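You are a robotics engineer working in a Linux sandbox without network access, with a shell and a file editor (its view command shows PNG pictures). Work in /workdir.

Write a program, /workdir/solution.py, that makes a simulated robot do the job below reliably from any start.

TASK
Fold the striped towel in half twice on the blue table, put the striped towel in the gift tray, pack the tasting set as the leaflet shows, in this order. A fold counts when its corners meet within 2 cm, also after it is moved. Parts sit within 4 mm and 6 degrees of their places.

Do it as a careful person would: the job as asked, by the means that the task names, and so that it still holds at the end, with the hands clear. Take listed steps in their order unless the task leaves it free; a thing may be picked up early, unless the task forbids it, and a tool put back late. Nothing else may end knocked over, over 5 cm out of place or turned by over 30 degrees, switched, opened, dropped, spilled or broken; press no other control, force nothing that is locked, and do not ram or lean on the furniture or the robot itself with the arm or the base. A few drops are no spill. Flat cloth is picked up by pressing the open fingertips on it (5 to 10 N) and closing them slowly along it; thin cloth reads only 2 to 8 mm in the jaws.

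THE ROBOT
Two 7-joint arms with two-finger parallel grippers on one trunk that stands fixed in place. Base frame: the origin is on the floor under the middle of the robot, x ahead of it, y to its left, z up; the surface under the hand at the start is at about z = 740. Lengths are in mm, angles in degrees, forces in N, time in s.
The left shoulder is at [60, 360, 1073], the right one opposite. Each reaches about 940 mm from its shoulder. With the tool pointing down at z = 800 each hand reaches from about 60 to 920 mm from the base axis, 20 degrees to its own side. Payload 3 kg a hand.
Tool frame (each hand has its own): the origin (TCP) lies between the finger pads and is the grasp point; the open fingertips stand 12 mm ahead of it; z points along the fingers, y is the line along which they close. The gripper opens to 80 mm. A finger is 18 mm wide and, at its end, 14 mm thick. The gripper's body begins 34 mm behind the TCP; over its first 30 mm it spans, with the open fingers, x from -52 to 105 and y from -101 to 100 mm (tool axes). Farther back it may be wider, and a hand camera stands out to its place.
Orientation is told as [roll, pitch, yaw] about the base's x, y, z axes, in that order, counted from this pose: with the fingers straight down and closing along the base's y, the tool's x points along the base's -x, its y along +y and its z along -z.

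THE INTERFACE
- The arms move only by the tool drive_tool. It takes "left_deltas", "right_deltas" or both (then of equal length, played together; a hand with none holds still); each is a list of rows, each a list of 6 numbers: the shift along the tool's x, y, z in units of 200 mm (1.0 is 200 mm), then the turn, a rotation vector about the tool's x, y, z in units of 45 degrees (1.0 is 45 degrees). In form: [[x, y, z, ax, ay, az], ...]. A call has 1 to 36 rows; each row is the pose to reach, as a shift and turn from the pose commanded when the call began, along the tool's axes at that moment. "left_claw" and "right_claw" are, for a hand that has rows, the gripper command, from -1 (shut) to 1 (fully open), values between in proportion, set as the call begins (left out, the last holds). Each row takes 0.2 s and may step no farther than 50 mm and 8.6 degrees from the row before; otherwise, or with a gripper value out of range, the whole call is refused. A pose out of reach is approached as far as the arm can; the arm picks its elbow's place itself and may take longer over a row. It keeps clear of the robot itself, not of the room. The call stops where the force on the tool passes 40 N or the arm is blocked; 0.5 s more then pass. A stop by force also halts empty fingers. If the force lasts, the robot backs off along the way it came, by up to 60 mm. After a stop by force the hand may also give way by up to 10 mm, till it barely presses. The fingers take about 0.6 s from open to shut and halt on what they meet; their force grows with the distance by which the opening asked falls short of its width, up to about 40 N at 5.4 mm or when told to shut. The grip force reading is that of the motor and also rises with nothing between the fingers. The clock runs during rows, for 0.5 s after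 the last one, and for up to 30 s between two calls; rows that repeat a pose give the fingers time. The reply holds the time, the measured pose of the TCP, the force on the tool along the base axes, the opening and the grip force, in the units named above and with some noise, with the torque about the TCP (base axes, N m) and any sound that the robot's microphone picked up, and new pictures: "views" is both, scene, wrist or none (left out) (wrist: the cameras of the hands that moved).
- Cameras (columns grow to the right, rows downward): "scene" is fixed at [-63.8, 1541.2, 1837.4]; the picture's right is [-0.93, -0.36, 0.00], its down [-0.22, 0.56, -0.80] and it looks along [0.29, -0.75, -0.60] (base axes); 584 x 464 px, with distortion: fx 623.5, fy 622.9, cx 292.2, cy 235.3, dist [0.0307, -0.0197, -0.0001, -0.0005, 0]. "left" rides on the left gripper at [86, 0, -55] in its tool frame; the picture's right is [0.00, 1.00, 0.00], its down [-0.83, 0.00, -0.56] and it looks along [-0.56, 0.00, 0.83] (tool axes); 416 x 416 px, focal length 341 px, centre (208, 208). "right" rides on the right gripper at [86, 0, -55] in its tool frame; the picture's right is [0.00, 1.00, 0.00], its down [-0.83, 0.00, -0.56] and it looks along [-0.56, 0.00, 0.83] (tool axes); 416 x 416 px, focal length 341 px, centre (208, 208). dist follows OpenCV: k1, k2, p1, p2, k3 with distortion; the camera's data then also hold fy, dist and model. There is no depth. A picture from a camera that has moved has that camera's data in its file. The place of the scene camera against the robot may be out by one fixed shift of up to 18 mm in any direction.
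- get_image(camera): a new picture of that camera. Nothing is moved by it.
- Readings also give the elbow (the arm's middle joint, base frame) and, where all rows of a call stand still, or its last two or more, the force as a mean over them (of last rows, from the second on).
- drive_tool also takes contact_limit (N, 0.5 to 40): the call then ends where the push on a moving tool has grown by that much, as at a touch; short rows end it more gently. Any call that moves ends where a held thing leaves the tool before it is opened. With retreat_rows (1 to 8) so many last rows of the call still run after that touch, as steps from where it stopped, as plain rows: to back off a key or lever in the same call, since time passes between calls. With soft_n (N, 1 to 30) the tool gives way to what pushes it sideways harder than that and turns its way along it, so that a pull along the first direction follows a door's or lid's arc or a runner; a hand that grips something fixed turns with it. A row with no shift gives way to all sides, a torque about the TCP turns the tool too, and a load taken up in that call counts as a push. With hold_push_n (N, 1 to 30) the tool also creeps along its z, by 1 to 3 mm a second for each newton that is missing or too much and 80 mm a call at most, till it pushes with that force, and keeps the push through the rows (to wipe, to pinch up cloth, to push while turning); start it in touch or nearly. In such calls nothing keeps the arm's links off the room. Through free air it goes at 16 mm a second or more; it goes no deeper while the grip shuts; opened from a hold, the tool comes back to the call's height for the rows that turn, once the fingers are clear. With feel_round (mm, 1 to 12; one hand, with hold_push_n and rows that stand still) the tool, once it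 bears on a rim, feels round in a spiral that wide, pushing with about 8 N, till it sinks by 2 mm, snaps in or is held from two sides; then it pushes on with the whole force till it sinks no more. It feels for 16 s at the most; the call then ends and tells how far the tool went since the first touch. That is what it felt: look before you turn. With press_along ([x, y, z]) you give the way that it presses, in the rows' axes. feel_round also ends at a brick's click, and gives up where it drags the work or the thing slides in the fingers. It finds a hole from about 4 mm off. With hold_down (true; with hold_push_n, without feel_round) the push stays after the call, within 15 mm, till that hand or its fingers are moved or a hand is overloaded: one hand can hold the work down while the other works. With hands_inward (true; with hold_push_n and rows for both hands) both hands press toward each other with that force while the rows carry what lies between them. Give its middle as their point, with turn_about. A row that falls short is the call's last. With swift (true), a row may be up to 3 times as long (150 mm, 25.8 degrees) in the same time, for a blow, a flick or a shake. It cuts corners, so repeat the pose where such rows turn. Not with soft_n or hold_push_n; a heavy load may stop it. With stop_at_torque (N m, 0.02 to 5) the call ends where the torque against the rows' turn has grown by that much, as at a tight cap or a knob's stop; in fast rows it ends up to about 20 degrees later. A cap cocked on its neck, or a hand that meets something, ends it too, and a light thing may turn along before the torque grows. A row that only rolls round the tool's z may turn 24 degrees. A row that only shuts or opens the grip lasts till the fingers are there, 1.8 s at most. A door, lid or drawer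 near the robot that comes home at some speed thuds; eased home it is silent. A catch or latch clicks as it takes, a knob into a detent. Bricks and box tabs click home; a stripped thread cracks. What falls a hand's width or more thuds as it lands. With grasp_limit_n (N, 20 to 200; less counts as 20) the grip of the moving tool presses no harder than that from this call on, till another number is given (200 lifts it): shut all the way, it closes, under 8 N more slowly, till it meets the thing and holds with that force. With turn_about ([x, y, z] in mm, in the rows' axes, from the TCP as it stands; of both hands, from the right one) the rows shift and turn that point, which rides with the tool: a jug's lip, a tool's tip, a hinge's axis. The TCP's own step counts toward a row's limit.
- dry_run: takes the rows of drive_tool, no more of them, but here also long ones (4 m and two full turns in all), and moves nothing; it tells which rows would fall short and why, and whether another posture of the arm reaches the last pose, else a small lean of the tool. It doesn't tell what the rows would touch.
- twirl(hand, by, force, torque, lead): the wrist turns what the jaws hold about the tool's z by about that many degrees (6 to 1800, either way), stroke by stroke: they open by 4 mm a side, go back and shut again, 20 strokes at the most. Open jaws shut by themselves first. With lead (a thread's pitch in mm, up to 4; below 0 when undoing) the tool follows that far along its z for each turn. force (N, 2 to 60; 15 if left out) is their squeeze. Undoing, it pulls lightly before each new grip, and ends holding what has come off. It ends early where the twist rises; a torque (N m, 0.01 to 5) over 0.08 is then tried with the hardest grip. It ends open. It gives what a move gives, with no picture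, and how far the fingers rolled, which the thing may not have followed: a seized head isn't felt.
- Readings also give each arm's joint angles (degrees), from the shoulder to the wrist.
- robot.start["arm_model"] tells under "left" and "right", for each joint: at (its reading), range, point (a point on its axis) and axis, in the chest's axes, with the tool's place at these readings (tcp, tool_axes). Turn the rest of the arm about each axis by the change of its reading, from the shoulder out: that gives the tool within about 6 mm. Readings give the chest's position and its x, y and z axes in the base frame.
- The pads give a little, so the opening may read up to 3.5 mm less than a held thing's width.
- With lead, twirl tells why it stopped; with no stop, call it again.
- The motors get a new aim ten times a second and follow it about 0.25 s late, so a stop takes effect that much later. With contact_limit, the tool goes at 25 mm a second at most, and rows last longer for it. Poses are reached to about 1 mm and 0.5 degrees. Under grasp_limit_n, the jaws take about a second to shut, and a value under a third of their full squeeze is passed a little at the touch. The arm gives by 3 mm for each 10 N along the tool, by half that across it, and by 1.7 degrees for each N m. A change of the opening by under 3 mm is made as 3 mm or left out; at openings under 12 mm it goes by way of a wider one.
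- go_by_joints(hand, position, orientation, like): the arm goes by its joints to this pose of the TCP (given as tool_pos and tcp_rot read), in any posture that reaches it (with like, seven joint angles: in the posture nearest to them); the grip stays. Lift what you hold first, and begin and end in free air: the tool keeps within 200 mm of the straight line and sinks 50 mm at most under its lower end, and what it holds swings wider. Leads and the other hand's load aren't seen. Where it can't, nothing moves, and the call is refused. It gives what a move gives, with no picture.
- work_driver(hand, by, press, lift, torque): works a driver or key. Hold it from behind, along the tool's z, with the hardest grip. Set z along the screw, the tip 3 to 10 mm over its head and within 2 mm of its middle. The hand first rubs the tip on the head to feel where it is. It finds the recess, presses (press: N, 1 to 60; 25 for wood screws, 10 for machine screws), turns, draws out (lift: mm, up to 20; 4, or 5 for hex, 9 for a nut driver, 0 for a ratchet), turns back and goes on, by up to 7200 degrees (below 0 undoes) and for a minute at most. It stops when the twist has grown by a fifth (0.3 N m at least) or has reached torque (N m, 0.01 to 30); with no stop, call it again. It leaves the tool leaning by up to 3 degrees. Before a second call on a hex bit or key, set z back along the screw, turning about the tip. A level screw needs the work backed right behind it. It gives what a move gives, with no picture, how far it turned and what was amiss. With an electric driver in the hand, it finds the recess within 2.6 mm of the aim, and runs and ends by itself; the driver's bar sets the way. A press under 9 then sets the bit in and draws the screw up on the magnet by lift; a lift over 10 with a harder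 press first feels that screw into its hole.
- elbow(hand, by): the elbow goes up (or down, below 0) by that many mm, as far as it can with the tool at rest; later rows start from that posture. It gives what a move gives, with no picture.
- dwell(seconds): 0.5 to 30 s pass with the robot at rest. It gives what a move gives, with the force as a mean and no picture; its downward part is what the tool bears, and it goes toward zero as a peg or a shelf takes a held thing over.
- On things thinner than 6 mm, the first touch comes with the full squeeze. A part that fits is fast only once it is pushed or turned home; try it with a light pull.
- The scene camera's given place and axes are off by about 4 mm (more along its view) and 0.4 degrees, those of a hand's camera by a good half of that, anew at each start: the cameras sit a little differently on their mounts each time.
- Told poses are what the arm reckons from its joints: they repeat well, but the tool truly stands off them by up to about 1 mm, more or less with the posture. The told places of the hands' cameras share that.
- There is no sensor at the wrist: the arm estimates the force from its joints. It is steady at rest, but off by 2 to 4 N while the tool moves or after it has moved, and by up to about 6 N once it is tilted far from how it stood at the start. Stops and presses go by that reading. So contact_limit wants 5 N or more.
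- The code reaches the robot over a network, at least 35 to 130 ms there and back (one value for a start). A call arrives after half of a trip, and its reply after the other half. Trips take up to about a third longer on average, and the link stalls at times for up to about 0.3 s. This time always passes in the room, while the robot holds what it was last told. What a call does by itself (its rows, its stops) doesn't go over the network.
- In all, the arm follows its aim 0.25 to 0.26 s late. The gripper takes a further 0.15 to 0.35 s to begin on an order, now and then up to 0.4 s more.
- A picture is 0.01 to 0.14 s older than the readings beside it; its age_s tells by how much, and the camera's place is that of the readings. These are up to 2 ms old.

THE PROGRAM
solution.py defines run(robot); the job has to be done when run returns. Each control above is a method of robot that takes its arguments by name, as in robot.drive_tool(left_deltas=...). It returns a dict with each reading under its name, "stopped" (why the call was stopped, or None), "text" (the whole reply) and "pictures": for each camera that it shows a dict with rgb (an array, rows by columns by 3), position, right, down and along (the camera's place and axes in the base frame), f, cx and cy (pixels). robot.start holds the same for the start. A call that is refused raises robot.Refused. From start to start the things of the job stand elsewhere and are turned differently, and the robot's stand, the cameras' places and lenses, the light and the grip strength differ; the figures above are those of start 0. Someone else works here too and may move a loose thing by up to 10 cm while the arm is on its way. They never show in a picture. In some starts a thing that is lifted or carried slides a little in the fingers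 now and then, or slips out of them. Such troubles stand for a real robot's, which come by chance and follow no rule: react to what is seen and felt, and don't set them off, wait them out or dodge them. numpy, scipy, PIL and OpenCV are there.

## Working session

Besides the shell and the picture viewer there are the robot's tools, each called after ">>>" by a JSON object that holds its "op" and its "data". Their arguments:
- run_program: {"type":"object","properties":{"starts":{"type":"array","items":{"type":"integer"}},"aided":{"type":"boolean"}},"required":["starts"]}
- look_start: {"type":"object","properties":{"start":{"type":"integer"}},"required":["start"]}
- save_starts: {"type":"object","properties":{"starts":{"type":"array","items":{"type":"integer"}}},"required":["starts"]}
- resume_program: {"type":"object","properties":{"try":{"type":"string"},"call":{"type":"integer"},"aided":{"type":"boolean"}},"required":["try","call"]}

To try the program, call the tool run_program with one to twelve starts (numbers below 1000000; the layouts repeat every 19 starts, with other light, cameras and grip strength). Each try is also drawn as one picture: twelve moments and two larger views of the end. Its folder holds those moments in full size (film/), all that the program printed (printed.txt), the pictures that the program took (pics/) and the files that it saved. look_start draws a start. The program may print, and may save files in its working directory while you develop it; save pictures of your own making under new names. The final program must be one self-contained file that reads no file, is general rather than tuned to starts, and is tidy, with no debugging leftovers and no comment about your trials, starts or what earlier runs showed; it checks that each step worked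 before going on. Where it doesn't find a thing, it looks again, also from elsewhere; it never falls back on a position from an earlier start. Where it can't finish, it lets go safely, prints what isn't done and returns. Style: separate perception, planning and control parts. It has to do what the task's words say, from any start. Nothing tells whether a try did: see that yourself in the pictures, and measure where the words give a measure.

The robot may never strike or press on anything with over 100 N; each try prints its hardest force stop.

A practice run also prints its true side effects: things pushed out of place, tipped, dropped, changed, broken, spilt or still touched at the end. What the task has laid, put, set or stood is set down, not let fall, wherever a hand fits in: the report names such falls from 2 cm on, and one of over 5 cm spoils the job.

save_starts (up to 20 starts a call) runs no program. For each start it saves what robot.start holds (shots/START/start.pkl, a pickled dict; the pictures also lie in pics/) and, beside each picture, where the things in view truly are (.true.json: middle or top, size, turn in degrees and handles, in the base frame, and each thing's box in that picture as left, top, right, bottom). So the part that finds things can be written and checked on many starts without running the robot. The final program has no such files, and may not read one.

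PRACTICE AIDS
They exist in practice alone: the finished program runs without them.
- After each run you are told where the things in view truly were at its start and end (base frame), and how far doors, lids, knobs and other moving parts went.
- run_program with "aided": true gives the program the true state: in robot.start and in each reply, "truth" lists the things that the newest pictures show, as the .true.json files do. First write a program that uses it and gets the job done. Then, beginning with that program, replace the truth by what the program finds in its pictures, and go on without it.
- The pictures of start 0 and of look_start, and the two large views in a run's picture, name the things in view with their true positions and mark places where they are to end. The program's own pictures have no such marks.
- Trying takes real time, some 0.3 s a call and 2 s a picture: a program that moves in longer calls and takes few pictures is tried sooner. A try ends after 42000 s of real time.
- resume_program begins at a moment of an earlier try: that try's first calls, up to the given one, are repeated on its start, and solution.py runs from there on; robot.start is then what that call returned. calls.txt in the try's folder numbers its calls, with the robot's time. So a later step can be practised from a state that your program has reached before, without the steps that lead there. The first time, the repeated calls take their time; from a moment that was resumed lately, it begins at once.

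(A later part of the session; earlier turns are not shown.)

```bash
cd /workdir && cat src/i_rig.py; cat dev/build.sh dev/wrap.py
```

```text
# ======================================================================================
# Control
# ======================================================================================

def rotation_vector(start, end):
    return Rotation.from_matrix(start.T @ end).as_rotvec()


def rows_along(paths, step, spin):
    """Poses that lead the hands through their paths together, at most a step and a spin apart."""
    count = max(map(len, paths.values()))
    paths = {hand: path + path[-1:] * (count - len(path)) for hand, path in paths.items()}
    rows = {hand: [] for hand in paths}
    for k in range(count - 1):
        legs = {hand: (path[k + 1][0] - path[k][0], rotation_vector(path[k][1], path[k + 1][1])) for hand, path in paths.items()}
        pieces = int(np.ceil(max(max(norm(shift) / step, np.degrees(norm(swing)) / spin, 1) for shift, swing in legs.values())))
        for hand, (shift, swing) in legs.items():
            position, rotation = paths[hand][k]
            rows[hand] += [(position + t * shift, rotation @ Rotation.from_rotvec(t * swing).as_matrix())
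                           for t in np.arange(1, pieces + 1) / pieces]
    return rows


class Rig:
    """The two hands and their cameras."""

    def __init__(self, robot):
        self.robot, self.readings = robot, robot.start
        self.cameras = {hand: Camera() for hand in HANDS}

    def pose(self, hand):
        roll, pitch, yaw = self.readings[hand + "_tcp_rot"]
        return np.array(self.readings[hand + "_tool_pos"], float), attitude(yaw, pitch, roll)

    def gap(self, hand):
        return self.readings[hand + "_finger_gap"]

    def play(self, rows, jaws=None, **options):
        """One call of the robot, with the jaws' opening in mm; tells why it was stopped, if it was."""
        for hand, poses in rows.items():
            position, rotation = self.pose(hand)
            options[hand + "_deltas"] = [np.r_[(p - position) @ rotation / 200, rotation_vector(rotation, r) * 4 / np.pi].tolist()
                                         for p, r in poses]
            if jaws is not None:
                options[hand + "_claw"] = float(jaws / 40 - 1)
        self.readings = self.robot.drive_tool(**options)
        return self.readings["stopped"]

    def stay(self, hands, rows=1, **options):
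        return self.play({hand: [self.pose(hand)] * rows for hand in hands}, **options)

    def move(self, paths, step=45.0, spin=7.5, **options):
        """Moves hands along paths; tells whether the touch that was felt for came."""
        rows = rows_along({hand: [self.pose(hand), *path] for hand, path in paths.items()}, step, spin)
        for first in range(0, max(map(len, rows.values())), 36):
            batch = {hand: poses[first:first + 36] for hand, poses in rows.items()}
            stopped = self.play(batch, **options)
            if stopped and "as much as was asked" in stopped:
                return True
            if stopped:
                raise Trouble(stopped.split(";")[0])
            if "short by" in self.readings["text"] and any(norm(self.pose(hand)[0] - batch[hand][-1][0]) > 8 for hand in batch):
                raise Trouble("a pose is out of reach")
        return False

    def shift(self, hands, *shifts, **options):
        """Moves hands through places given from where they are."""
        return self.move({hand: [shifted(self.pose(hand), shift) for shift in shifts] for hand in hands}, **options)

    def feel(self, hand, pose, step=4.0):
        """Goes slowly toward a pose; tells whether something was met."""
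        return self.move({hand: [pose]}, step, contact_limit=6)

    def look(self, *hands):
        self.stay(hands, views="wrist")
        return [self.cameras[hand].view(self.readings["pictures"][hand], self.pose(hand), self.gap(hand)) for hand in hands]

    def press_on_cloth(self, hand, pose, opening, push):
        """Sets the open fingertips on the cloth that lies at a pose."""
        self.move({hand: [shifted(pose, Z * 17)]}, 12, jaws=opening)
        self.stay([hand], 5, hold_push_n=push)

    def pinch(self, hand, pose, opening):
        """Gathers the cloth that lies at a pose, a little below the hand, between the fingertips."""
        for push in (6, 8, 10):
            self.press_on_cloth(hand, pose, opening, push)
            if self.stay([hand], jaws=0, grasp_limit_n=30, hold_push_n=push):
                self.stay([hand], 2, jaws=0, grasp_limit_n=30)
            if self.gap(hand) > 1.5:
                return
            self.move({hand: [self.pose(hand)] * 3 + [shifted(pose, Z * 45)]}, jaws=opening)
        raise Trouble("the towel could not be pinched")

    def is_contorted(self, hand):
        """Whether the elbow has drifted far from the upright plane of the arm."""
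        return np.abs(self.readings[hand + "_joint angles"][2:5:2]).max() > 25

    def straighten(self, hand):
        """Brings the arm back to its plain posture, with the tool where it is."""
        _, shoulder, _, elbow, _, wrist, _ = self.readings[hand + "_joint angles"]
        pose = self.pose(hand)
        like = [bearing(pose[0][:2] - SHOULDER[hand]), -abs(shoulder), 0, elbow, 0, wrist, -wrist_angles(hand, pose)[0]]
        self.readings = self.robot.go_by_joints(hand=hand, position=pose[0].tolist(),
                                                orientation=list(self.readings[hand + "_tcp_rot"]), like=[*map(float, like)])
#!/bin/bash
# build.sh [extra files...]  -> solution.py ; "final" builds without logging
cd /workdir
if [ "$1" = final ]; then cat src/[a-z]_*.py > solution.py; else cat src/[a-z]_*.py dev/wrap.py "$@" > solution.py; fi
python3 -m pyflakes solution.py 2>/dev/null | grep -v "redefinition\|imported but" ; python3 -c "import ast;ast.parse(open('/workdir/solution.py').read())" && wc -l solution.py


# ---- development logging
import pickle as _pk, inspect as _in, time as _t, traceback as _tb, builtins as _b
_LOG=open('log.txt','w'); _S=dict(rig=None,shots=[],truth=None,calls=0)
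np.set_printoptions(precision=1,suppress=True,linewidth=250,legacy='1.25')
def log(*a):
    r=_S['rig']; _LOG.write('%5.1f #%d '%(r.readings['time'] if r else 0,_S['calls'])+' '.join(str(x) for x in a)+'\n'); _LOG.flush()
def print(*a): log('PRINT',*a); _b.print('t%.0f'%_S['rig'].readings['time'],*a)
def _things():
    t=_S['truth']; return (t['things'] if isinstance(t,dict) else t) or []
def _stack(): return [f.function for f in _in.stack(0)[2:] if f.function not in('w','run','_run','<lambda>','<module>','<dictcomp>','<listcomp>') and not f.function.startswith('_')][:6]
def _fmt(x):
    if isinstance(x,Part): return '%s %s tilt %.1f sc %.2f'%(x.name,x.foot-Z*TABLE*(x.foot[2]>500),np.degrees(np.arccos(min(1,abs(x.axes[2,2])))),x.score)
    if isinstance(x,Option): return '(%s yaw %.0f pitch %.0f cost %.0f)'%(x.hand,x.yaw,x.pitch,x.cost)
    if isinstance(x,Fit): return '%s sup %.2f'%(x.values,x.support)
    if isinstance(x,dict): return '; '.join(_fmt(v) for v in x.values())
    if isinstance(x,np.ndarray): return str(x.round(1).tolist())
    if isinstance(x,(View,Scene,list,Worker)) or callable(x): return ''
    return str(x)
def _near(p):
    L=[o for o in _things() if 'centre' in o and 'size' in o and o['size'][0]<60]
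    if not L: return ''
    o=min(L,key=lambda o:norm(np.array(o['centre'])-centre(p))); return 'TRUE %s d%s tilt %s'%(o['name'],(np.array(o['centre'])-centre(p)).round(1).tolist(),o['tilt'])
def _towel():
    for o in _things():
        if o['name']=='striped towel' and 'own_corners' in o:
            c=np.array(o['own_corners']); return 'TRUE %s pairs %.0f %.0f all %.0f'%(c.astype(int).tolist(),norm(c[0]-c[1]),norm(c[2]-c[3]),max(norm(p-q) for p in c for q in c))
    return ''
def _wrap(owner,name,after=None,before=False):
    f=globals()[name] if owner is None else getattr(owner,name)
    def w(*a,**k):
        if before: log('>',name,*[t for t in map(_fmt,a) if t])
        t0=_t.process_time(); r=f(*a,**k)
        if after: log(' ',name,after(r,*a),'(%.1fs)'%(_t.process_time()-t0) if _t.process_time()-t0>1 else '')
        return r
    if owner is None: globals()[name]=w
    else: setattr(owner,name,w)
_play=Rig.play
def _newplay(s,rows,jaws=None,**o):
    r=_play(s,rows,jaws,**o); R=s.readings; _S['calls']+=1
    if R.get('truth') is not None: _S['truth']=R['truth']
    extra=[l[:170] for l in R['text'].split('\n') if 'short by' in l or 'heard' in l]
    if (r and 'as much as' not in r) or extra: log('  !',(r or '')[:90],extra,[(R[h+'_tool_pos'],[int(a) for a in R[h+'_joint angles']]) for h in rows],_stack()[:4])
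    for c,p in R['pictures'].items():
        _S['shots'].append(dict({k:v for k,v in p.items() if k!='rgb'},png=cv2.imencode('.png',p['rgb'])[1],tag='/'.join(_stack()[2:5]),cam=c,truth=R.get('truth'),tcp=s.pose(c),gap=s.gap(c),call=_S['calls'],time=R['time'],held=dict((h,tuple(v)) for h,v in _S['w'].held.items()),joints=R[c+'_joint angles']))
    if R['pictures'] and len(_S['shots'])%6==0: _pk.dump(_S['shots'],open('shots.pkl','wb'))
    return r
Rig.play=_newplay
_J=lambda s,h:[int(a) for a in s.readings[h+'_joint angles']]
def _str(r,s,h): _S['calls']+=1; return (h,_J(s,h))
_wrap(Rig,'straighten',_str)
_wrap(Rig,'pinch',lambda r,s,h,*a:(h,s.gap(h),_J(s,h)))
_wrap(Rig,'feel',lambda r,s,h,p,*a:'%s z %.1f off %s F %s j35 %s'%(r,s.pose(h)[0][2]-TABLE,_fmt(s.pose(h)[0]-p[0]),s.readings[h+'_wrist_force'],_J(s,h)[2:5:2]))
_wrap(None,'find_cloth',lambda r,*a:r is not None and '%s sides %s %s'%(_fmt(r),np.array(sides(r)),_towel()))
_wrap(None,'find_tray',lambda r,*a:r)
_wrap(None,'share_in_tray',lambda r,*a:'%.2f %s'%(r,_towel()))
_wrap(None,'measure_seat',lambda r,*a:_fmt(r))
_wrap(None,'measure_held',lambda r,v,p:'%s moved %s %s'%(_fmt(r),_fmt((r.foot-p.foot)@v.tool[1]),_near(r)))
_wrap(Scene,'find_parts',lambda r,*a:'; '.join('%s %s %.2f'%(n,p.foot[:2].round().astype(int),p.score) for n,p in r.items()))
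_wrap(Packer,'confirm',lambda r,s,h,p:'%s moved %.1f %s'%(_fmt(r),apart(r.foot,p.foot),_near(r)))
for _n in 'pick set_down insert free_hands'.split(): _wrap(Packer,_n,before=True)
for _n in 'fold_once fold_again lay_in_tray'.split(): _wrap(Folder,_n,before=True)
_wrap(Worker,'survey',lambda r,s:(s.scene.table,[np.median(c.mounts,0) for c in s.rig.cameras.values()],[len(c.mounts) for c in s.rig.cameras.values()]))
_init=Worker.__init__
def _newinit(s,robot): _init(s,robot); _S['rig']=s.rig; _S['w']=s
Worker.__init__=_newinit
_run=run
def run(robot):
    try: _run(robot)
    except Exception: log(_tb.format_exc()); raise
    finally: log('END'); _pk.dump(_S['shots'],open('shots.pkl','wb'))
```

```bash
cd /workdir && cat src/j_job.py
```

```text
# ======================================================================================
# The job
# ======================================================================================

class Worker:
    """Gets the hands about the table and finds out what is on it."""

    def __init__(self, robot):
        self.rig, self.scene, self.held = Rig(robot), None, {}

    def way(self, hand, goal):
        points, lowest = hand_points(70), 110
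        if hand in self.held:
            part = self.held[hand]
            points, lowest = np.vstack([points, part.foot + ring(PART_RADIUS, 0, 45)[0] @ part.axes.T]), 0
        return route(self.scene, hand, self.rig.pose(hand), goal, points, lowest)

    def go(self, goals, **options):
        self.rig.move({hand: self.way(hand, goal) for hand, goal in goals.items()}, **options)

    def rest(self, hand, aside=0.0):
        """Takes an empty hand out of the way."""
        contorted = self.rig.is_contorted(hand)
        self.go({hand: rest_pose(hand, aside, 340 if contorted else 240)})
        if contorted:
            self.rig.straighten(hand)

    def travel(self, hand, goal, **options):
        """Takes one hand anywhere; the other makes room first."""
        if self.rig.is_contorted(hand) and hand not in self.held:
            self.rest(hand)
        other, way = OTHER[hand], self.way(hand, goal)
        aside = max(SIDE[other] * position[1] for position, _ in way) + 330
        if SIDE[other] * self.rig.pose(other)[0][1] < aside:
            self.rest(other, aside + 25)
        self.rig.move({hand: way}, **options)

    def look_from(self, poses):
        """Views from a pair of poses that are high enough to be reached in a straight line."""
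        self.rig.move({hand: [pose] for hand, pose in poses.items()}, jaws=64)
        return self.rig.look(*HANDS)

    def survey(self):
        views = []
        for ahead, aside in ((520, 295), (650, 200), (600, 450)):
            views += self.look_from({hand: look_pose(above((ahead, SIDE[hand] * aside), 0), 600, 0, 26) for hand in HANDS})
            table = find_table(views)
            towel = table and find_cloth(views, table, 2)
            if towel is not None:
                break
        else:
            raise Trouble("the table and the towel were not found")
        for poses in survey_poses(table, strip_middle(towel)):
            views += self.look_from(poses)
        table, tray = find_table(views), find_tray(views)
        if tray is None:
            views += self.look_from(survey_poses(table, strip_middle(towel) - 150)[0])
            tray = find_tray(views)
        if tray is None:
            raise Trouble("the tray was not found")
        self.scene = Scene(views, table, tray, towel)
        self.scene.loose = self.scene.find_parts(views)

    def watch(self, target, distance, twists):
        """Views of a point, from several sides, by the nearer hand."""
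        hand, views = min(HANDS, key=lambda each: apart(target, SHOULDER[each])), []
        for twist in twists:
            self.travel(hand, watch_pose(self.scene, hand, target, distance, twist), jaws=64)
            views += self.rig.look(hand)
        return views

    def find(self, name, near=None):
        """Where a loose part is; if that is not known, it is looked for near a place, then all over the table."""
        scene = self.scene
        places = [] if near is None else [near]
        places += [(scene.table.edge + ahead, y) for y, ahead in ((350, 180), (350, 450), (0, 250), (-400, 250))]
        for place in places:
            if name not in scene.loose:
                scene.update(scene.find_parts(self.watch(above(place, 20), 450, (-25, 45))))
        if name not in scene.loose:
            raise Trouble(f"the {name} was not found")
        return scene.loose[name]


class Packer(Worker):
    """Handles the parts of the tasting set."""

    NUDGES = ((0, 0), (0, 0), (0.9, 0), (-0.9, 0), (0, 0.9), (0, -0.9))

    def confirm(self, hand, part):
        """The exact place of a part below the hand, if it is still about there."""
        view, = self.rig.look(hand)
        rough = best_match([view], [paint_likeness(view)], part, 15, 3.0)
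        exact = measure_standing(view, rough)
        if rough.score < 0.25 or exact.score < 0.5:
            raise Trouble(f"the {part.name} is not where it should be")
        return exact

    def pick(self, name, option):
        rig, hand = self.rig, option.hand
        self.travel(hand, hover_pose(name, self.scene.loose[name].foot, option), jaws=opening_for(name))
        part = self.confirm(hand, self.scene.loose.pop(name))
        rig.move({hand: [hover_pose(name, part.foot, option, 24)]}, 30)
        part = self.confirm(hand, part)
        pose = grip_pose(name, part.foot, option)
        rig.move({hand: [hover_pose(name, part.foot, option, 18)]})
        if rig.feel(hand, pose, 5) and norm(rig.pose(hand)[0] - pose[0]) > 4:
            raise Trouble(f"the fingers met something at the {name}")
        rig.stay([hand], jaws=0, grasp_limit_n=25)
        if abs(rig.gap(hand) - KINDS[name].width + 1) > 3.5:
            raise Trouble(f"the jaws missed the {name}")
        held = in_tool(part, rig.pose(hand))
        self.held[hand] = held._replace(foot=held.foot - Y * (held.foot + held.axes[:, 2] * KINDS[name].grip)[1])

    def measure_grip(self, hand, view):
        """Checks how the part sits in the jaws."""
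        held = self.held[hand]
        if self.rig.gap(hand) < KINDS[held.name].width - 6:
            raise Trouble(f"the {held.name} has slipped out")
        part = measure_held(view, in_base(held, view.tool))
        self.held[hand] = in_tool(part, view.tool)
        return self.held[hand]

    def release(self, hand, rise):
        name = self.held.pop(hand).name
        self.rig.stay([hand], jaws=KINDS[name].width + 10)
        self.rig.move({hand: [backed(self.rig.pose(hand), rise)]}, 25)

    def set_down(self, hand, spot):
        rig, name = self.rig, self.held[hand].name
        option = table_option(self.scene, hand, name, spot, [wrist_angles(hand, rig.pose(hand))[1]])
        self.travel(hand, grip_pose(name, spot + Z * 14, option))
        held = self.measure_grip(hand, *rig.look(hand))
        rig.feel(hand, setting_pose(held, rig.pose(hand), spot - Z * 5))
        self.scene.loose[name] = upright(name, in_base(held, rig.pose(hand)).foot)
        self.release(hand, 50)

    def move_part(self, name, hands=(), least_y=-np.inf):
        """Stands a part on a free spot that some hands reach."""
        foot, plans = self.scene.loose[name].foot, []
        for hand in HANDS:
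            option = table_option(self.scene, hand, name, foot)
            spot, lack = free_spot(self.scene, name, foot, {hand, *hands}, least_y)
            plans.append((option.cost + lack, option, spot))
        _, option, spot = min(plans, key=lambda plan: plan[0])
        self.pick(name, option)
        self.set_down(option.hand, spot)

    def insert(self, option):
        """Lowers the part in the jaws into its seat, aiming anew whenever it catches; gives the seat's place."""
        rig, scene, hand = self.rig, self.scene, option.hand
        name = self.held[hand].name
        seat = SEATS[name]
        for nudge in self.NUDGES:
            self.travel(hand, aim_pose(name, scene.tray.hole(seat.hole), option))
            view, = rig.look(hand)
            held, target = self.measure_grip(hand, view), measure_seat(view, scene, name)
            if target.support < 0.5:
                raise Trouble(f"the seat of the {name} is not where it should be")
            scene.move_tray(target.values - scene.tray.hole(seat.hole))
            over = setting_pose(held, view.tool, above(target.values, seat.entry + 4) + view.tool[1][:, :2] @ nudge)
            rig.move({hand: [shifted(over, Z * 56), over]}, 30)
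            rig.move({hand: [over]})
            rig.feel(hand, shifted(over, Z * (seat.home - seat.entry - 8)), 2.5)
            height = in_base(held, rig.pose(hand)).foot[2] - TABLE
            if height < 0.6 * seat.home + 0.4 * seat.entry:
                return target.values
        raise Trouble(f"the {name} does not go in")

    def press_home(self, hand, name, place):
        """Presses a caddy's lid down with the fingertips till it snaps on."""
        rig = self.rig
        home = (above(place, SEATS[name].home + tallness(name) + 12), rig.pose(hand)[1])
        rig.move({hand: [shifted(home, Z * 16)] * 3}, jaws=20)
        rig.feel(hand, shifted(home, -Z * 3))
        if rig.pose(hand)[0][2] > home[0][2] + 5:
            raise Trouble(f"the {name} lies askew")
        for push in (12, 30):
            rig.stay([hand], 8, hold_push_n=push)
            if "snap" in rig.readings["text"]:
                break
        rig.shift([hand], Z * 30)

    def pack(self, name):
        """Packs a part, or else brings it within reach of the hand that can."""
        scene, foot = self.scene, self.scene.loose[name].foot
        seatings = sorted(seat_option(scene, hand, name) for hand in HANDS)
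        for seating in seatings:
            grip = table_option(scene, seating.hand, name, foot, [seating.pitch])
            if grip.cost < FEASIBLE / 2 and seating.cost < seatings[0].cost + FEASIBLE / 2:
                break
        else:
            return self.move_part(name, [seatings[0].hand])
        self.pick(name, grip)
        place = self.insert(seating)
        self.release(grip.hand, 30)
        if SEATS[name].base and "caddy" in SEATS[name].base:
            self.press_home(grip.hand, name, place)
        self.travel(grip.hand, aim_pose(name, place, seating), jaws=64)
        part = self.confirm(grip.hand, upright(name, place, SEATS[name].home))
        if apart(part.foot, place) > 5:
            raise Trouble(f"the {name} is not in its seat")
        scene.packed[name] = part

    def free_hands(self):
        """Sets down whatever is still in the jaws and lifts the open hands."""
        for hand in HANDS:
            if hand in self.held and self.rig.gap(hand) > 8:
                place = self.rig.pose(hand)[0]
                try:
                    self.set_down(hand, free_spot(self.scene, self.held[hand].name, place, [hand])[0])
                except Trouble:
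                    pass
            self.held.pop(hand, None)
            if self.rig.pose(hand)[0][2] < TABLE + 150:
                self.rig.stay([hand], jaws=70)
                self.rig.move({hand: [backed(self.rig.pose(hand), 60)]}, 25)

    def keep_at(self, name, step, done):
        """Takes a step with a part, finding it again after any trouble, till the aim is reached."""
        near = None
        for _ in range(7):
            part = self.find(name, near)
            if done(part):
                return
            try:
                step(name)
                if name in self.scene.packed:
                    return
            except Trouble as trouble:
                print(f"Trying again: {trouble}.")
                near = min((self.rig.pose(hand)[0] for hand in HANDS), key=lambda position: position[2])
                self.free_hands()
        raise Trouble(f"the {name} could not be handled")

    def clear_for_folding(self):
        far, left = folding_limit(self.scene)
        for name in SEATS:
            self.keep_at(name, lambda each: self.move_part(each, least_y=left + 15),
                         lambda part: part.foot[0] > far or part.foot[1] > left)

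    def pack_set(self):
        for name in SEATS:
            self.keep_at(name, self.pack, lambda part: False)


class Folder(Packer):
    """Handles the towel."""

    def measure_towel(self, place, height, depth, width, slack):
        """The corners of the towel, which should lie near a place and be of a certain size."""
        scene = self.scene
        for _ in range(2):
            self.go(close_poses(place), jaws=64)
            views = self.rig.look(*HANDS)
            scene.table = measure_edge(views, scene.table)
            corners = find_cloth(views, scene.table, height)
            if corners is not None and np.abs(np.subtract(sides(corners), (depth, width))).max() < slack:
                scene.towel = corners
                return corners
            place = place + (40, 0) if corners is None else corners.mean(0)
        raise Trouble("the towel does not lie as it should")

    def fold_once(self):
        rig, scene = self.rig, self.scene
        self.measure_towel(scene.towel.mean(0), 2, TOWEL_DEPTH, TOWEL_WIDTH, 25)
        plan = first_fold(scene)
        for hand, (pinch, _, _) in plan.items():
            self.go({hand: shifted(pinch, Z * 45)}, jaws=42)
        for hand in HANDS[::-1]:
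            rig.pinch(hand, plan[hand][0], 42)
        rig.move({hand: hang + hang[-1:] * 3 for hand, (_, hang, _) in plan.items()}, 25)
        rig.move({hand: lay for hand, (_, _, lay) in plan.items()}, 20)
        rig.stay(HANDS, jaws=40)
        rig.shift(HANDS, (0, -8, 20), Z * 170, step=25)
        middle = np.mean([lay[-1][0][:2] for _, _, lay in plan.values()], 0) + (0, STRIP_WIDTH / 2)
        rig.shift(["left"], (-60, 240, 60))
        self.measure_towel(middle, 4, TOWEL_DEPTH, STRIP_WIDTH, 25)

    def draw_to_edge(self):
        """Slides the strip till its near end overhangs the table's edge."""
        rig, scene = self.rig, self.scene
        for _ in range(3):
            near, far = scene.towel[:2].mean(0), scene.towel[2:].mean(0)
            shift = scene.table.edge - OVERHANG + TOWEL_DEPTH - far[0]
            if abs(shift) < 7:
                return
            pose = (above(near + (44, 0), 1), attitude(0))
            self.go({"left": shifted(close_poses(scene.towel.mean(0))["left"], Y * 120), "right": shifted(pose, Z * 34)}, jaws=50)
            rig.press_on_cloth("right", pose, 50, 5)
            rig.shift(["right"], X * shift, X * shift, step=6, hold_push_n=5)
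            rig.shift(["right"], Z * 60, step=25)
            self.measure_towel(scene.towel.mean(0) + (shift, 0), 4, TOWEL_DEPTH - OVERHANG, STRIP_WIDTH, 30)
        raise Trouble("the towel could not be drawn to the table's edge")

    def fold_again(self):
        rig, scene = self.rig, self.scene
        self.draw_to_edge()
        plan = second_fold(scene.table, scene.towel)
        rig.move({hand: [shifted(scoop[0], (70, SIDE[hand] * 30, 50))] for hand, (scoop, _, _) in plan.items()}, jaws=80)
        rig.move({hand: scoop[:2] for hand, (scoop, _, _) in plan.items()}, 25)
        rig.move({hand: scoop[2:3] for hand, (scoop, _, _) in plan.items()}, 12)
        rig.move({hand: scoop[3:] for hand, (scoop, _, _) in plan.items()}, 6, 3)
        for opening in plan["left"][1]:
            rig.move({hand: [rig.pose(hand), closing[opening]] for hand, (_, closing, _) in plan.items()}, 9, jaws=opening)
        if min(map(rig.gap, HANDS)) < 1:
            raise Trouble("the towel's end was missed")
        for stage, step in ((slice(3), 20), (slice(3, 5), 15), (slice(5, 6), 12)):
            rig.move({hand: page[stage] for hand, (_, _, page) in plan.items()}, step)
        rig.stay(HANDS, jaws=24)
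        rig.move({hand: page_retreat(hand, rig.pose(hand)) for hand in HANDS}, 15)
        rig.move({hand: [shifted(rig.pose(hand), (0, SIDE[hand] * 70, 60))] for hand in HANDS})
        self.measure_towel(scene.towel[2:].mean(0) - (PACKAGE_DEPTH / 2, 0), 8, PACKAGE_DEPTH, STRIP_WIDTH, 30)

    def lay_in_tray(self):
        rig, scene = self.rig, self.scene
        pinch, path = drag_to_tray(scene, scene.towel)
        self.travel("right", shifted(pinch, Z * 42), jaws=50)
        rig.pinch("right", pinch, 50)
        rig.move({"right": path}, 25)
        rig.stay(["right"], jaws=36)
        rig.shift(["right"], Z * 120)
        views = self.watch(above(scene.tray.middle / 4 + scene.tray.compartment() * 3 / 4, 15), 430, [30])
        scene.tray = find_tray(views) or scene.tray
        if share_in_tray(views, scene.table, scene.tray) < 0.9:
            raise Trouble("the towel does not lie within the tray")


def run(robot):
    worker = Folder(robot)
    steps = [("look at the table", worker.survey), ("make room for folding", worker.clear_for_folding),
             ("fold the towel", worker.fold_once), ("fold it again", worker.fold_again),
             ("put the towel in the tray", worker.lay_in_tray), ("pack the tasting set", worker.pack_set)]
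    try:
        while steps:
            steps[0][1]()
            steps.pop(0)
    except (Trouble, robot.Refused) as trouble:
        print(f"Stopped: {trouble}. Not done: {', '.join(what for what, _ in steps)}.")
    if worker.scene:
        worker.free_hands()
        for hand in HANDS:
            worker.go({hand: rest_pose(hand, 0)})
```

```bash
cd /workdir && dev/build.sh
```

```text
1557 solution.py
```

>>> {"op": "run_program", "data": {"starts": [0,1,3,4,6,13], "aided": true}}

```text
start 0: the program ran to its end; ended at 252 s after 113 calls; force stops 0; side effects: none; picture: runs/023_start0/film.png
truly, at the start (base frame, mm): striped towel middle [460.0, 10.0, 741.0], its own corners [[311.0, 206.0, 741.0], [313.0, -188.0, 742.0], [610.0, -187.0, 741.0], [608.0, 208.0, 741.0]], 98% lying open; blue table top [590.0, 10.0, 740.0], turned -90.0 degrees; gift tray top [540.0, -321.0, 745.0], turned 102.0 degrees; gift tray middle [506.0, -328.0, 752.0], turned 102.0 degrees; tea caddy middle [565.0, 345.0, 772.0], turned -120.0 degrees; tea caddy middle [402.0, 289.0, 772.0], turned -98.0 degrees; tasting cup middle [651.0, 464.0, 765.0], turned -124.0 degrees; cup infuser middle [612.0, 256.0, 760.0], turned 102.0 degrees; cup lid middle [485.0, 499.0, 752.0], turned 132.0 degrees; caddy lid middle [407.0, 363.0, 749.0], turned -93.0 degrees; caddy lid middle [309.0, 261.0, 749.0], turned -114.0 degrees; samples carton middle [825.0, -430.0, 805.0], turned -93.0 degrees; leaflet middle [809.0, 57.0, 873.0], turned -92.0 degrees
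truly, at the end (base frame, mm): striped towel middle [541.0, -325.0, 750.0], its own corners [[434.0, -272.0, 750.0], [436.0, -287.0, 753.0], [432.0, -269.0, 746.0], [432.0, -270.0, 748.0]], 24% lying open; blue table top [590.0, 10.0, 740.0], turned -90.0 degrees; gift tray top [540.0, -321.0, 745.0], turned 102.0 degrees; gift tray middle [506.0, -328.0, 752.0], turned 102.0 degrees; tea caddy middle [397.0, -421.0, 777.0], turned -108.0 degrees; tea caddy middle [402.0, 289.0, 772.0], turned -98.0 degrees; tasting cup middle [651.0, 464.0, 765.0], turned -124.0 degrees; cup infuser middle [612.0, 256.0, 760.0], turned 102.0 degrees; cup lid middle [485.0, 499.0, 752.0], turned 132.0 degrees; caddy lid middle [407.0, 363.0, 749.0], turned -93.0 degrees; caddy lid middle [309.0, 261.0, 749.0], turned -114.0 degrees
truly, parts that move: gummed tape dispenser feed button slides from 0 (shut) to 4 (open) mm: -0 at the start, -0 to -0 on the way, -0 at the end
t184 Trying again: the green caddy is not where it should be.
t244 Stopped: the green caddy was not found. Not done: pack the tasting set.

start 1: the program ran to its end; ended at 359 s after 184 calls; force stops 0; side effects: none; picture: runs/023_start1/film.png
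truly, at the start (base frame, mm): striped towel middle [460.0, -140.0, 741.0], its own corners [[311.0, 56.0, 741.0], [313.0, -338.0, 742.0], [610.0, -337.0, 741.0], [608.0, 58.0, 741.0]], 98% lying open; blue table top [590.0, -140.0, 740.0], turned -90.0 degrees; gift tray top [569.0, -482.0, 745.0], turned 96.0 degrees; gift tray middle [535.0, -485.0, 752.0], turned 96.0 degrees; tea caddy middle [594.0, 139.0, 772.0], turned -131.0 degrees; tea caddy middle [678.0, 169.0, 772.0], turned 79.0 degrees; tasting cup middle [502.0, 146.0, 765.0], turned 145.0 degrees; cup infuser middle [336.0, 120.0, 760.0], turned 87.0 degrees; cup lid middle [479.0, 307.0, 752.0], turned 155.0 degrees; caddy lid middle [410.0, 215.0, 749.0], turned -90.0 degrees; caddy lid middle [417.0, 137.0, 749.0], turned -88.0 degrees; leaflet middle [814.0, -119.0, 873.0], turned -91.0 degrees; samples carton middle [825.0, -580.0, 805.0], turned -93.0 degrees
truly, at the end (base frame, mm): striped towel middle [571.0, -486.0, 750.0], its own corners [[467.0, -429.0, 749.0], [467.0, -443.0, 752.0], [467.0, -422.0, 746.0], [467.0, -423.0, 748.0]], 25% lying open; blue table top [590.0, -140.0, 740.0], turned -90.0 degrees; gift tray top [569.0, -482.0, 745.0], turned 96.0 degrees; gift tray middle [535.0, -485.0, 752.0], turned 96.0 degrees; tea caddy middle [417.0, -564.0, 777.0], turned -95.0 degrees; tea caddy middle [709.0, 240.0, 772.0], turned 85.0 degrees; tasting cup middle [600.0, 329.0, 765.0], turned 167.0 degrees; cup infuser middle [421.0, 402.0, 760.0], turned 126.0 degrees; cup lid middle [479.0, 307.0, 752.0], turned 155.0 degrees; caddy lid middle [410.0, 215.0, 749.0], turned -90.0 degrees; caddy lid middle [709.0, 365.0, 749.0], turned -5.0 degrees; gummed tape dispenser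 power switch middle [588.0, 790.0, 900.0], turned to 70.0 degrees (shut 0.0, open 70.0)
truly, parts that move: gummed tape dispenser feed button slides from 0 (shut) to 4 (open) mm: -0 at the start, -0 to -0 on the way, -0 at the end; gummed tape dispenser power switch turns from 0 (shut) to 70 (open) degrees: 70 at the start, 70 to 70 on the way, 70 at the end
t96 Trying again: the infuser is not where it should be.
t294 Trying again: the green caddy is not where it should be.
t352 Stopped: the green caddy was not found. Not done: pack the tasting set.

start 3: the program ran to its end; ended at 336 s after 165 calls; force stops 0; side effects: none; picture: runs/023_start3/film.png
truly, at the start (base frame, mm): striped towel middle [510.0, -90.0, 741.0], its own corners [[361.0, 106.0, 741.0], [363.0, -288.0, 742.0], [660.0, -287.0, 741.0], [658.0, 108.0, 741.0]], 98% lying open; blue table top [640.0, -90.0, 740.0], turned -90.0 degrees; gift tray top [531.0, -505.0, 745.0], turned -107.0 degrees; gift tray middle [563.0, -515.0, 752.0], turned -107.0 degrees; tea caddy middle [681.0, 223.0, 772.0], turned 96.0 degrees; tea caddy middle [605.0, 367.0, 772.0], turned 143.0 degrees; tasting cup middle [552.0, 183.0, 765.0], turned 32.0 degrees; cup infuser middle [382.0, 297.0, 760.0], turned 85.0 degrees; cup lid middle [706.0, 382.0, 752.0], turned 126.0 degrees; caddy lid middle [506.0, 289.0, 749.0], turned -94.0 degrees; caddy lid middle [466.0, 153.0, 749.0], turned -107.0 degrees; leaflet middle [861.0, -34.0, 873.0], turned -89.0 degrees
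truly, at the end (base frame, mm): striped towel middle [526.0, -513.0, 750.0], its own corners [[451.0, -417.0, 750.0], [450.0, -426.0, 754.0], [453.0, -418.0, 746.0], [453.0, -417.0, 748.0]], 25% lying open; blue table top [640.0, -90.0, 740.0], turned -90.0 degrees; gift tray top [531.0, -505.0, 745.0], turned -107.0 degrees; gift tray middle [563.0, -515.0, 752.0], turned -107.0 degrees; tea caddy middle [703.0, -489.0, 777.0], turned 41.0 degrees; tea caddy middle [664.0, -616.0, 777.0], turned 124.0 degrees; tasting cup middle [581.0, 204.0, 765.0], turned 34.0 degrees; cup infuser middle [382.0, 297.0, 760.0], turned 85.0 degrees; cup lid middle [706.0, 382.0, 752.0], turned 126.0 degrees; caddy lid middle [506.0, 289.0, 749.0], turned -94.0 degrees; caddy lid middle [438.0, 202.0, 749.0], turned -103.0 degrees
t276 Trying again: the red caddy is not where it should be.
t329 Stopped: the red caddy was not found. Not done: pack the tasting set.

start 4: the program ran to its end; ended at 108 s after 46 calls; force stops 0; side effects: none; picture: runs/023_start4/film.png
truly, at the start (base frame, mm): striped towel middle [505.0, -68.0, 741.0], its own corners [[346.0, 121.0, 741.0], [368.0, -273.0, 742.0], [664.0, -257.0, 741.0], [643.0, 135.0, 744.0]], 100% lying open; blue table top [690.0, -90.0, 740.0], turned -90.0 degrees; gift tray top [621.0, -470.0, 745.0], turned 68.0 degrees; gift tray middle [590.0, -457.0, 752.0], turned 68.0 degrees; tea caddy middle [648.0, 157.0, 772.0], turned -125.0 degrees; tea caddy middle [741.0, 320.0, 772.0], turned 109.0 degrees; tasting cup middle [838.0, 192.0, 765.0], turned 115.0 degrees; cup infuser middle [656.0, 290.0, 760.0], turned -70.0 degrees; cup lid middle [568.0, 437.0, 752.0], turned -112.0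 degrees; caddy lid middle [508.0, 283.0, 749.0], turned -110.0 degrees; caddy lid middle [522.0, 174.0, 749.0], turned -105.0 degrees; leaflet middle [905.0, -95.0, 873.0], turned -90.0 degrees
truly, at the end (base frame, mm): striped towel middle [629.0, 164.0, 750.0], its own corners [[488.0, 254.0, 741.0], [541.0, -60.0, 742.0], [808.0, 23.0, 741.0], [697.0, 398.0, 744.0]], 84% lying open; blue table top [690.0, -90.0, 740.0], turned -90.0 degrees; gift tray top [621.0, -470.0, 745.0], turned 68.0 degrees; gift tray middle [590.0, -457.0, 752.0], turned 68.0 degrees; tea caddy middle [691.0, 420.0, 772.0], turned -101.0 degrees; tea caddy middle [741.0, 320.0, 772.0], turned 109.0 degrees; tasting cup middle [838.0, 192.0, 765.0], turned 115.0 degrees; cup lid middle [568.0, 437.0, 752.0], turned -112.0 degrees; caddy lid middle [505.0, 286.0, 749.0], turned -107.0 degrees; caddy lid middle [555.0, 267.0, 749.0], turned 25.0 degrees
truly, parts that move: gummed tape dispenser feed button slides from 0 (shut) to 4 (open) mm: -0 at the start, -0 to -0 on the way, -0 at the end
t44 Trying again: the red lid is not where it should be.
t100 Stopped: the red lid was not found. Not done: make room for folding, fold the towel, fold it again, put the towel in the tray, pack the tasting set.

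start 6: the program ran to its end; ended at 54 s after 26 calls; force stops 0; side effects: none; picture: runs/023_start6/film.png
truly, at the start (base frame, mm): striped towel middle [550.0, -78.0, 741.0], its own corners [[409.0, 124.0, 741.0], [396.0, -270.0, 742.0], [692.0, -281.0, 741.0], [706.0, 114.0, 741.0]], 99% lying open; blue table top [690.0, -90.0, 740.0], turned -90.0 degrees; gift tray top [614.0, -442.0, 745.0], turned 175.0 degrees; gift tray middle [611.0, -476.0, 752.0], turned 175.0 degrees; tea caddy middle [688.0, 318.0, 772.0], turned 148.0 degrees; tea caddy middle [731.0, 169.0, 772.0], turned 85.0 degrees; tasting cup middle [617.0, 225.0, 765.0], turned 20.0 degrees; cup infuser middle [558.0, 390.0, 760.0], turned -173.0 degrees; cup lid middle [779.0, 264.0, 752.0], turned -161.0 degrees; caddy lid middle [514.0, 283.0, 749.0], turned -107.0 degrees; caddy lid middle [525.0, 194.0, 749.0], turned -95.0 degrees
truly, at the end (base frame, mm): striped towel middle [550.0, -78.0, 741.0], its own corners [[409.0, 124.0, 741.0], [396.0, -270.0, 742.0], [692.0, -281.0, 741.0], [706.0, 114.0, 741.0]], 99% lying open; blue table top [690.0, -90.0, 740.0], turned -90.0 degrees; gift tray top [614.0, -442.0, 745.0], turned 175.0 degrees; gift tray middle [611.0, -476.0, 752.0], turned 175.0 degrees; tea caddy middle [688.0, 318.0, 772.0], turned 148.0 degrees; tea caddy middle [780.0, 384.0, 772.0], turned 103.0 degrees; tasting cup middle [617.0, 225.0, 765.0], turned 20.0 degrees; cup infuser middle [558.0, 390.0, 760.0], turned -173.0 degrees; cup lid middle [779.0, 264.0, 752.0], turned -161.0 degrees; caddy lid middle [514.0, 283.0, 749.0], turned -107.0 degrees; caddy lid middle [525.0, 194.0, 749.0], turned -95.0 degrees
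t45 Stopped: a pose is out of reach. Not done: fold the towel, fold it again, put the towel in the tray, pack the tasting set.

start 13: the program ran to its end; ended at 587 s after 315 calls; force stops 0; side effects: none; picture: runs/023_start13/film.png
truly, at the start (base frame, mm): striped towel middle [568.0, -116.0, 741.0], its own corners [[406.0, 70.0, 741.0], [435.0, -323.0, 742.0], [731.0, -303.0, 741.0], [703.0, 91.0, 741.0]], 100% lying open; blue table top [740.0, -140.0, 740.0], turned -90.0 degrees; gift tray top [648.0, -535.0, 745.0], turned -111.0 degrees; gift tray middle [680.0, -547.0, 752.0], turned -111.0 degrees; tea caddy middle [592.0, 201.0, 772.0], turned -10.0 degrees; tea caddy middle [754.0, 178.0, 772.0], turned -64.0 degrees; tasting cup middle [800.0, -34.0, 765.0], turned -99.0 degrees; cup infuser middle [726.0, 319.0, 760.0], turned -164.0 degrees; cup lid middle [572.0, 332.0, 752.0], turned 77.0 degrees; caddy lid middle [479.0, 208.0, 749.0], turned -81.0 degrees; caddy lid middle [513.0, 123.0, 749.0], turned -99.0 degrees; gummed tape dispenser feed button middle [739.0, 705.0, 885.0], slid to -0.0 (shut 0.0, open 4.0); gummed tape dispenser power switch middle [738.0, 790.0, 900.0], turned to 70.0 degrees (shut 0.0, open 70.0)
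truly, at the end (base frame, mm): striped towel middle [641.0, -541.0, 750.0], its own corners [[573.0, -441.0, 749.0], [567.0, -453.0, 753.0], [575.0, -441.0, 746.0], [574.0, -441.0, 748.0]], 25% lying open; blue table top [740.0, -140.0, 740.0], turned -90.0 degrees; gift tray top [648.0, -535.0, 745.0], turned -111.0 degrees; gift tray middle [680.0, -547.0, 752.0], turned -111.0 degrees; tea caddy middle [823.0, -532.0, 777.0], turned -72.0 degrees; tea caddy middle [773.0, -654.0, 777.0], turned 101.0 degrees; tasting cup middle [798.0, -593.0, 770.0], turned -121.0 degrees; cup infuser middle [798.0, -593.0, 781.0], turned 136.0 degrees; cup lid middle [797.0, -592.0, 807.0], turned 3.0 degrees; caddy lid middle [823.0, -532.0, 803.0], turned -164.0 degrees; caddy lid middle [773.0, -654.0, 803.0], turned 80.0 degrees
truly, parts that move: gummed tape dispenser feed button slides from 0 (shut) to 4 (open) mm: -0 at the start, -0 to -0 on the way, -0 at the end; gummed tape dispenser power switch turns from 0 (shut) to 70 (open) degrees: 70 at the start, 70 to 70 on the way, 70 at the end
```

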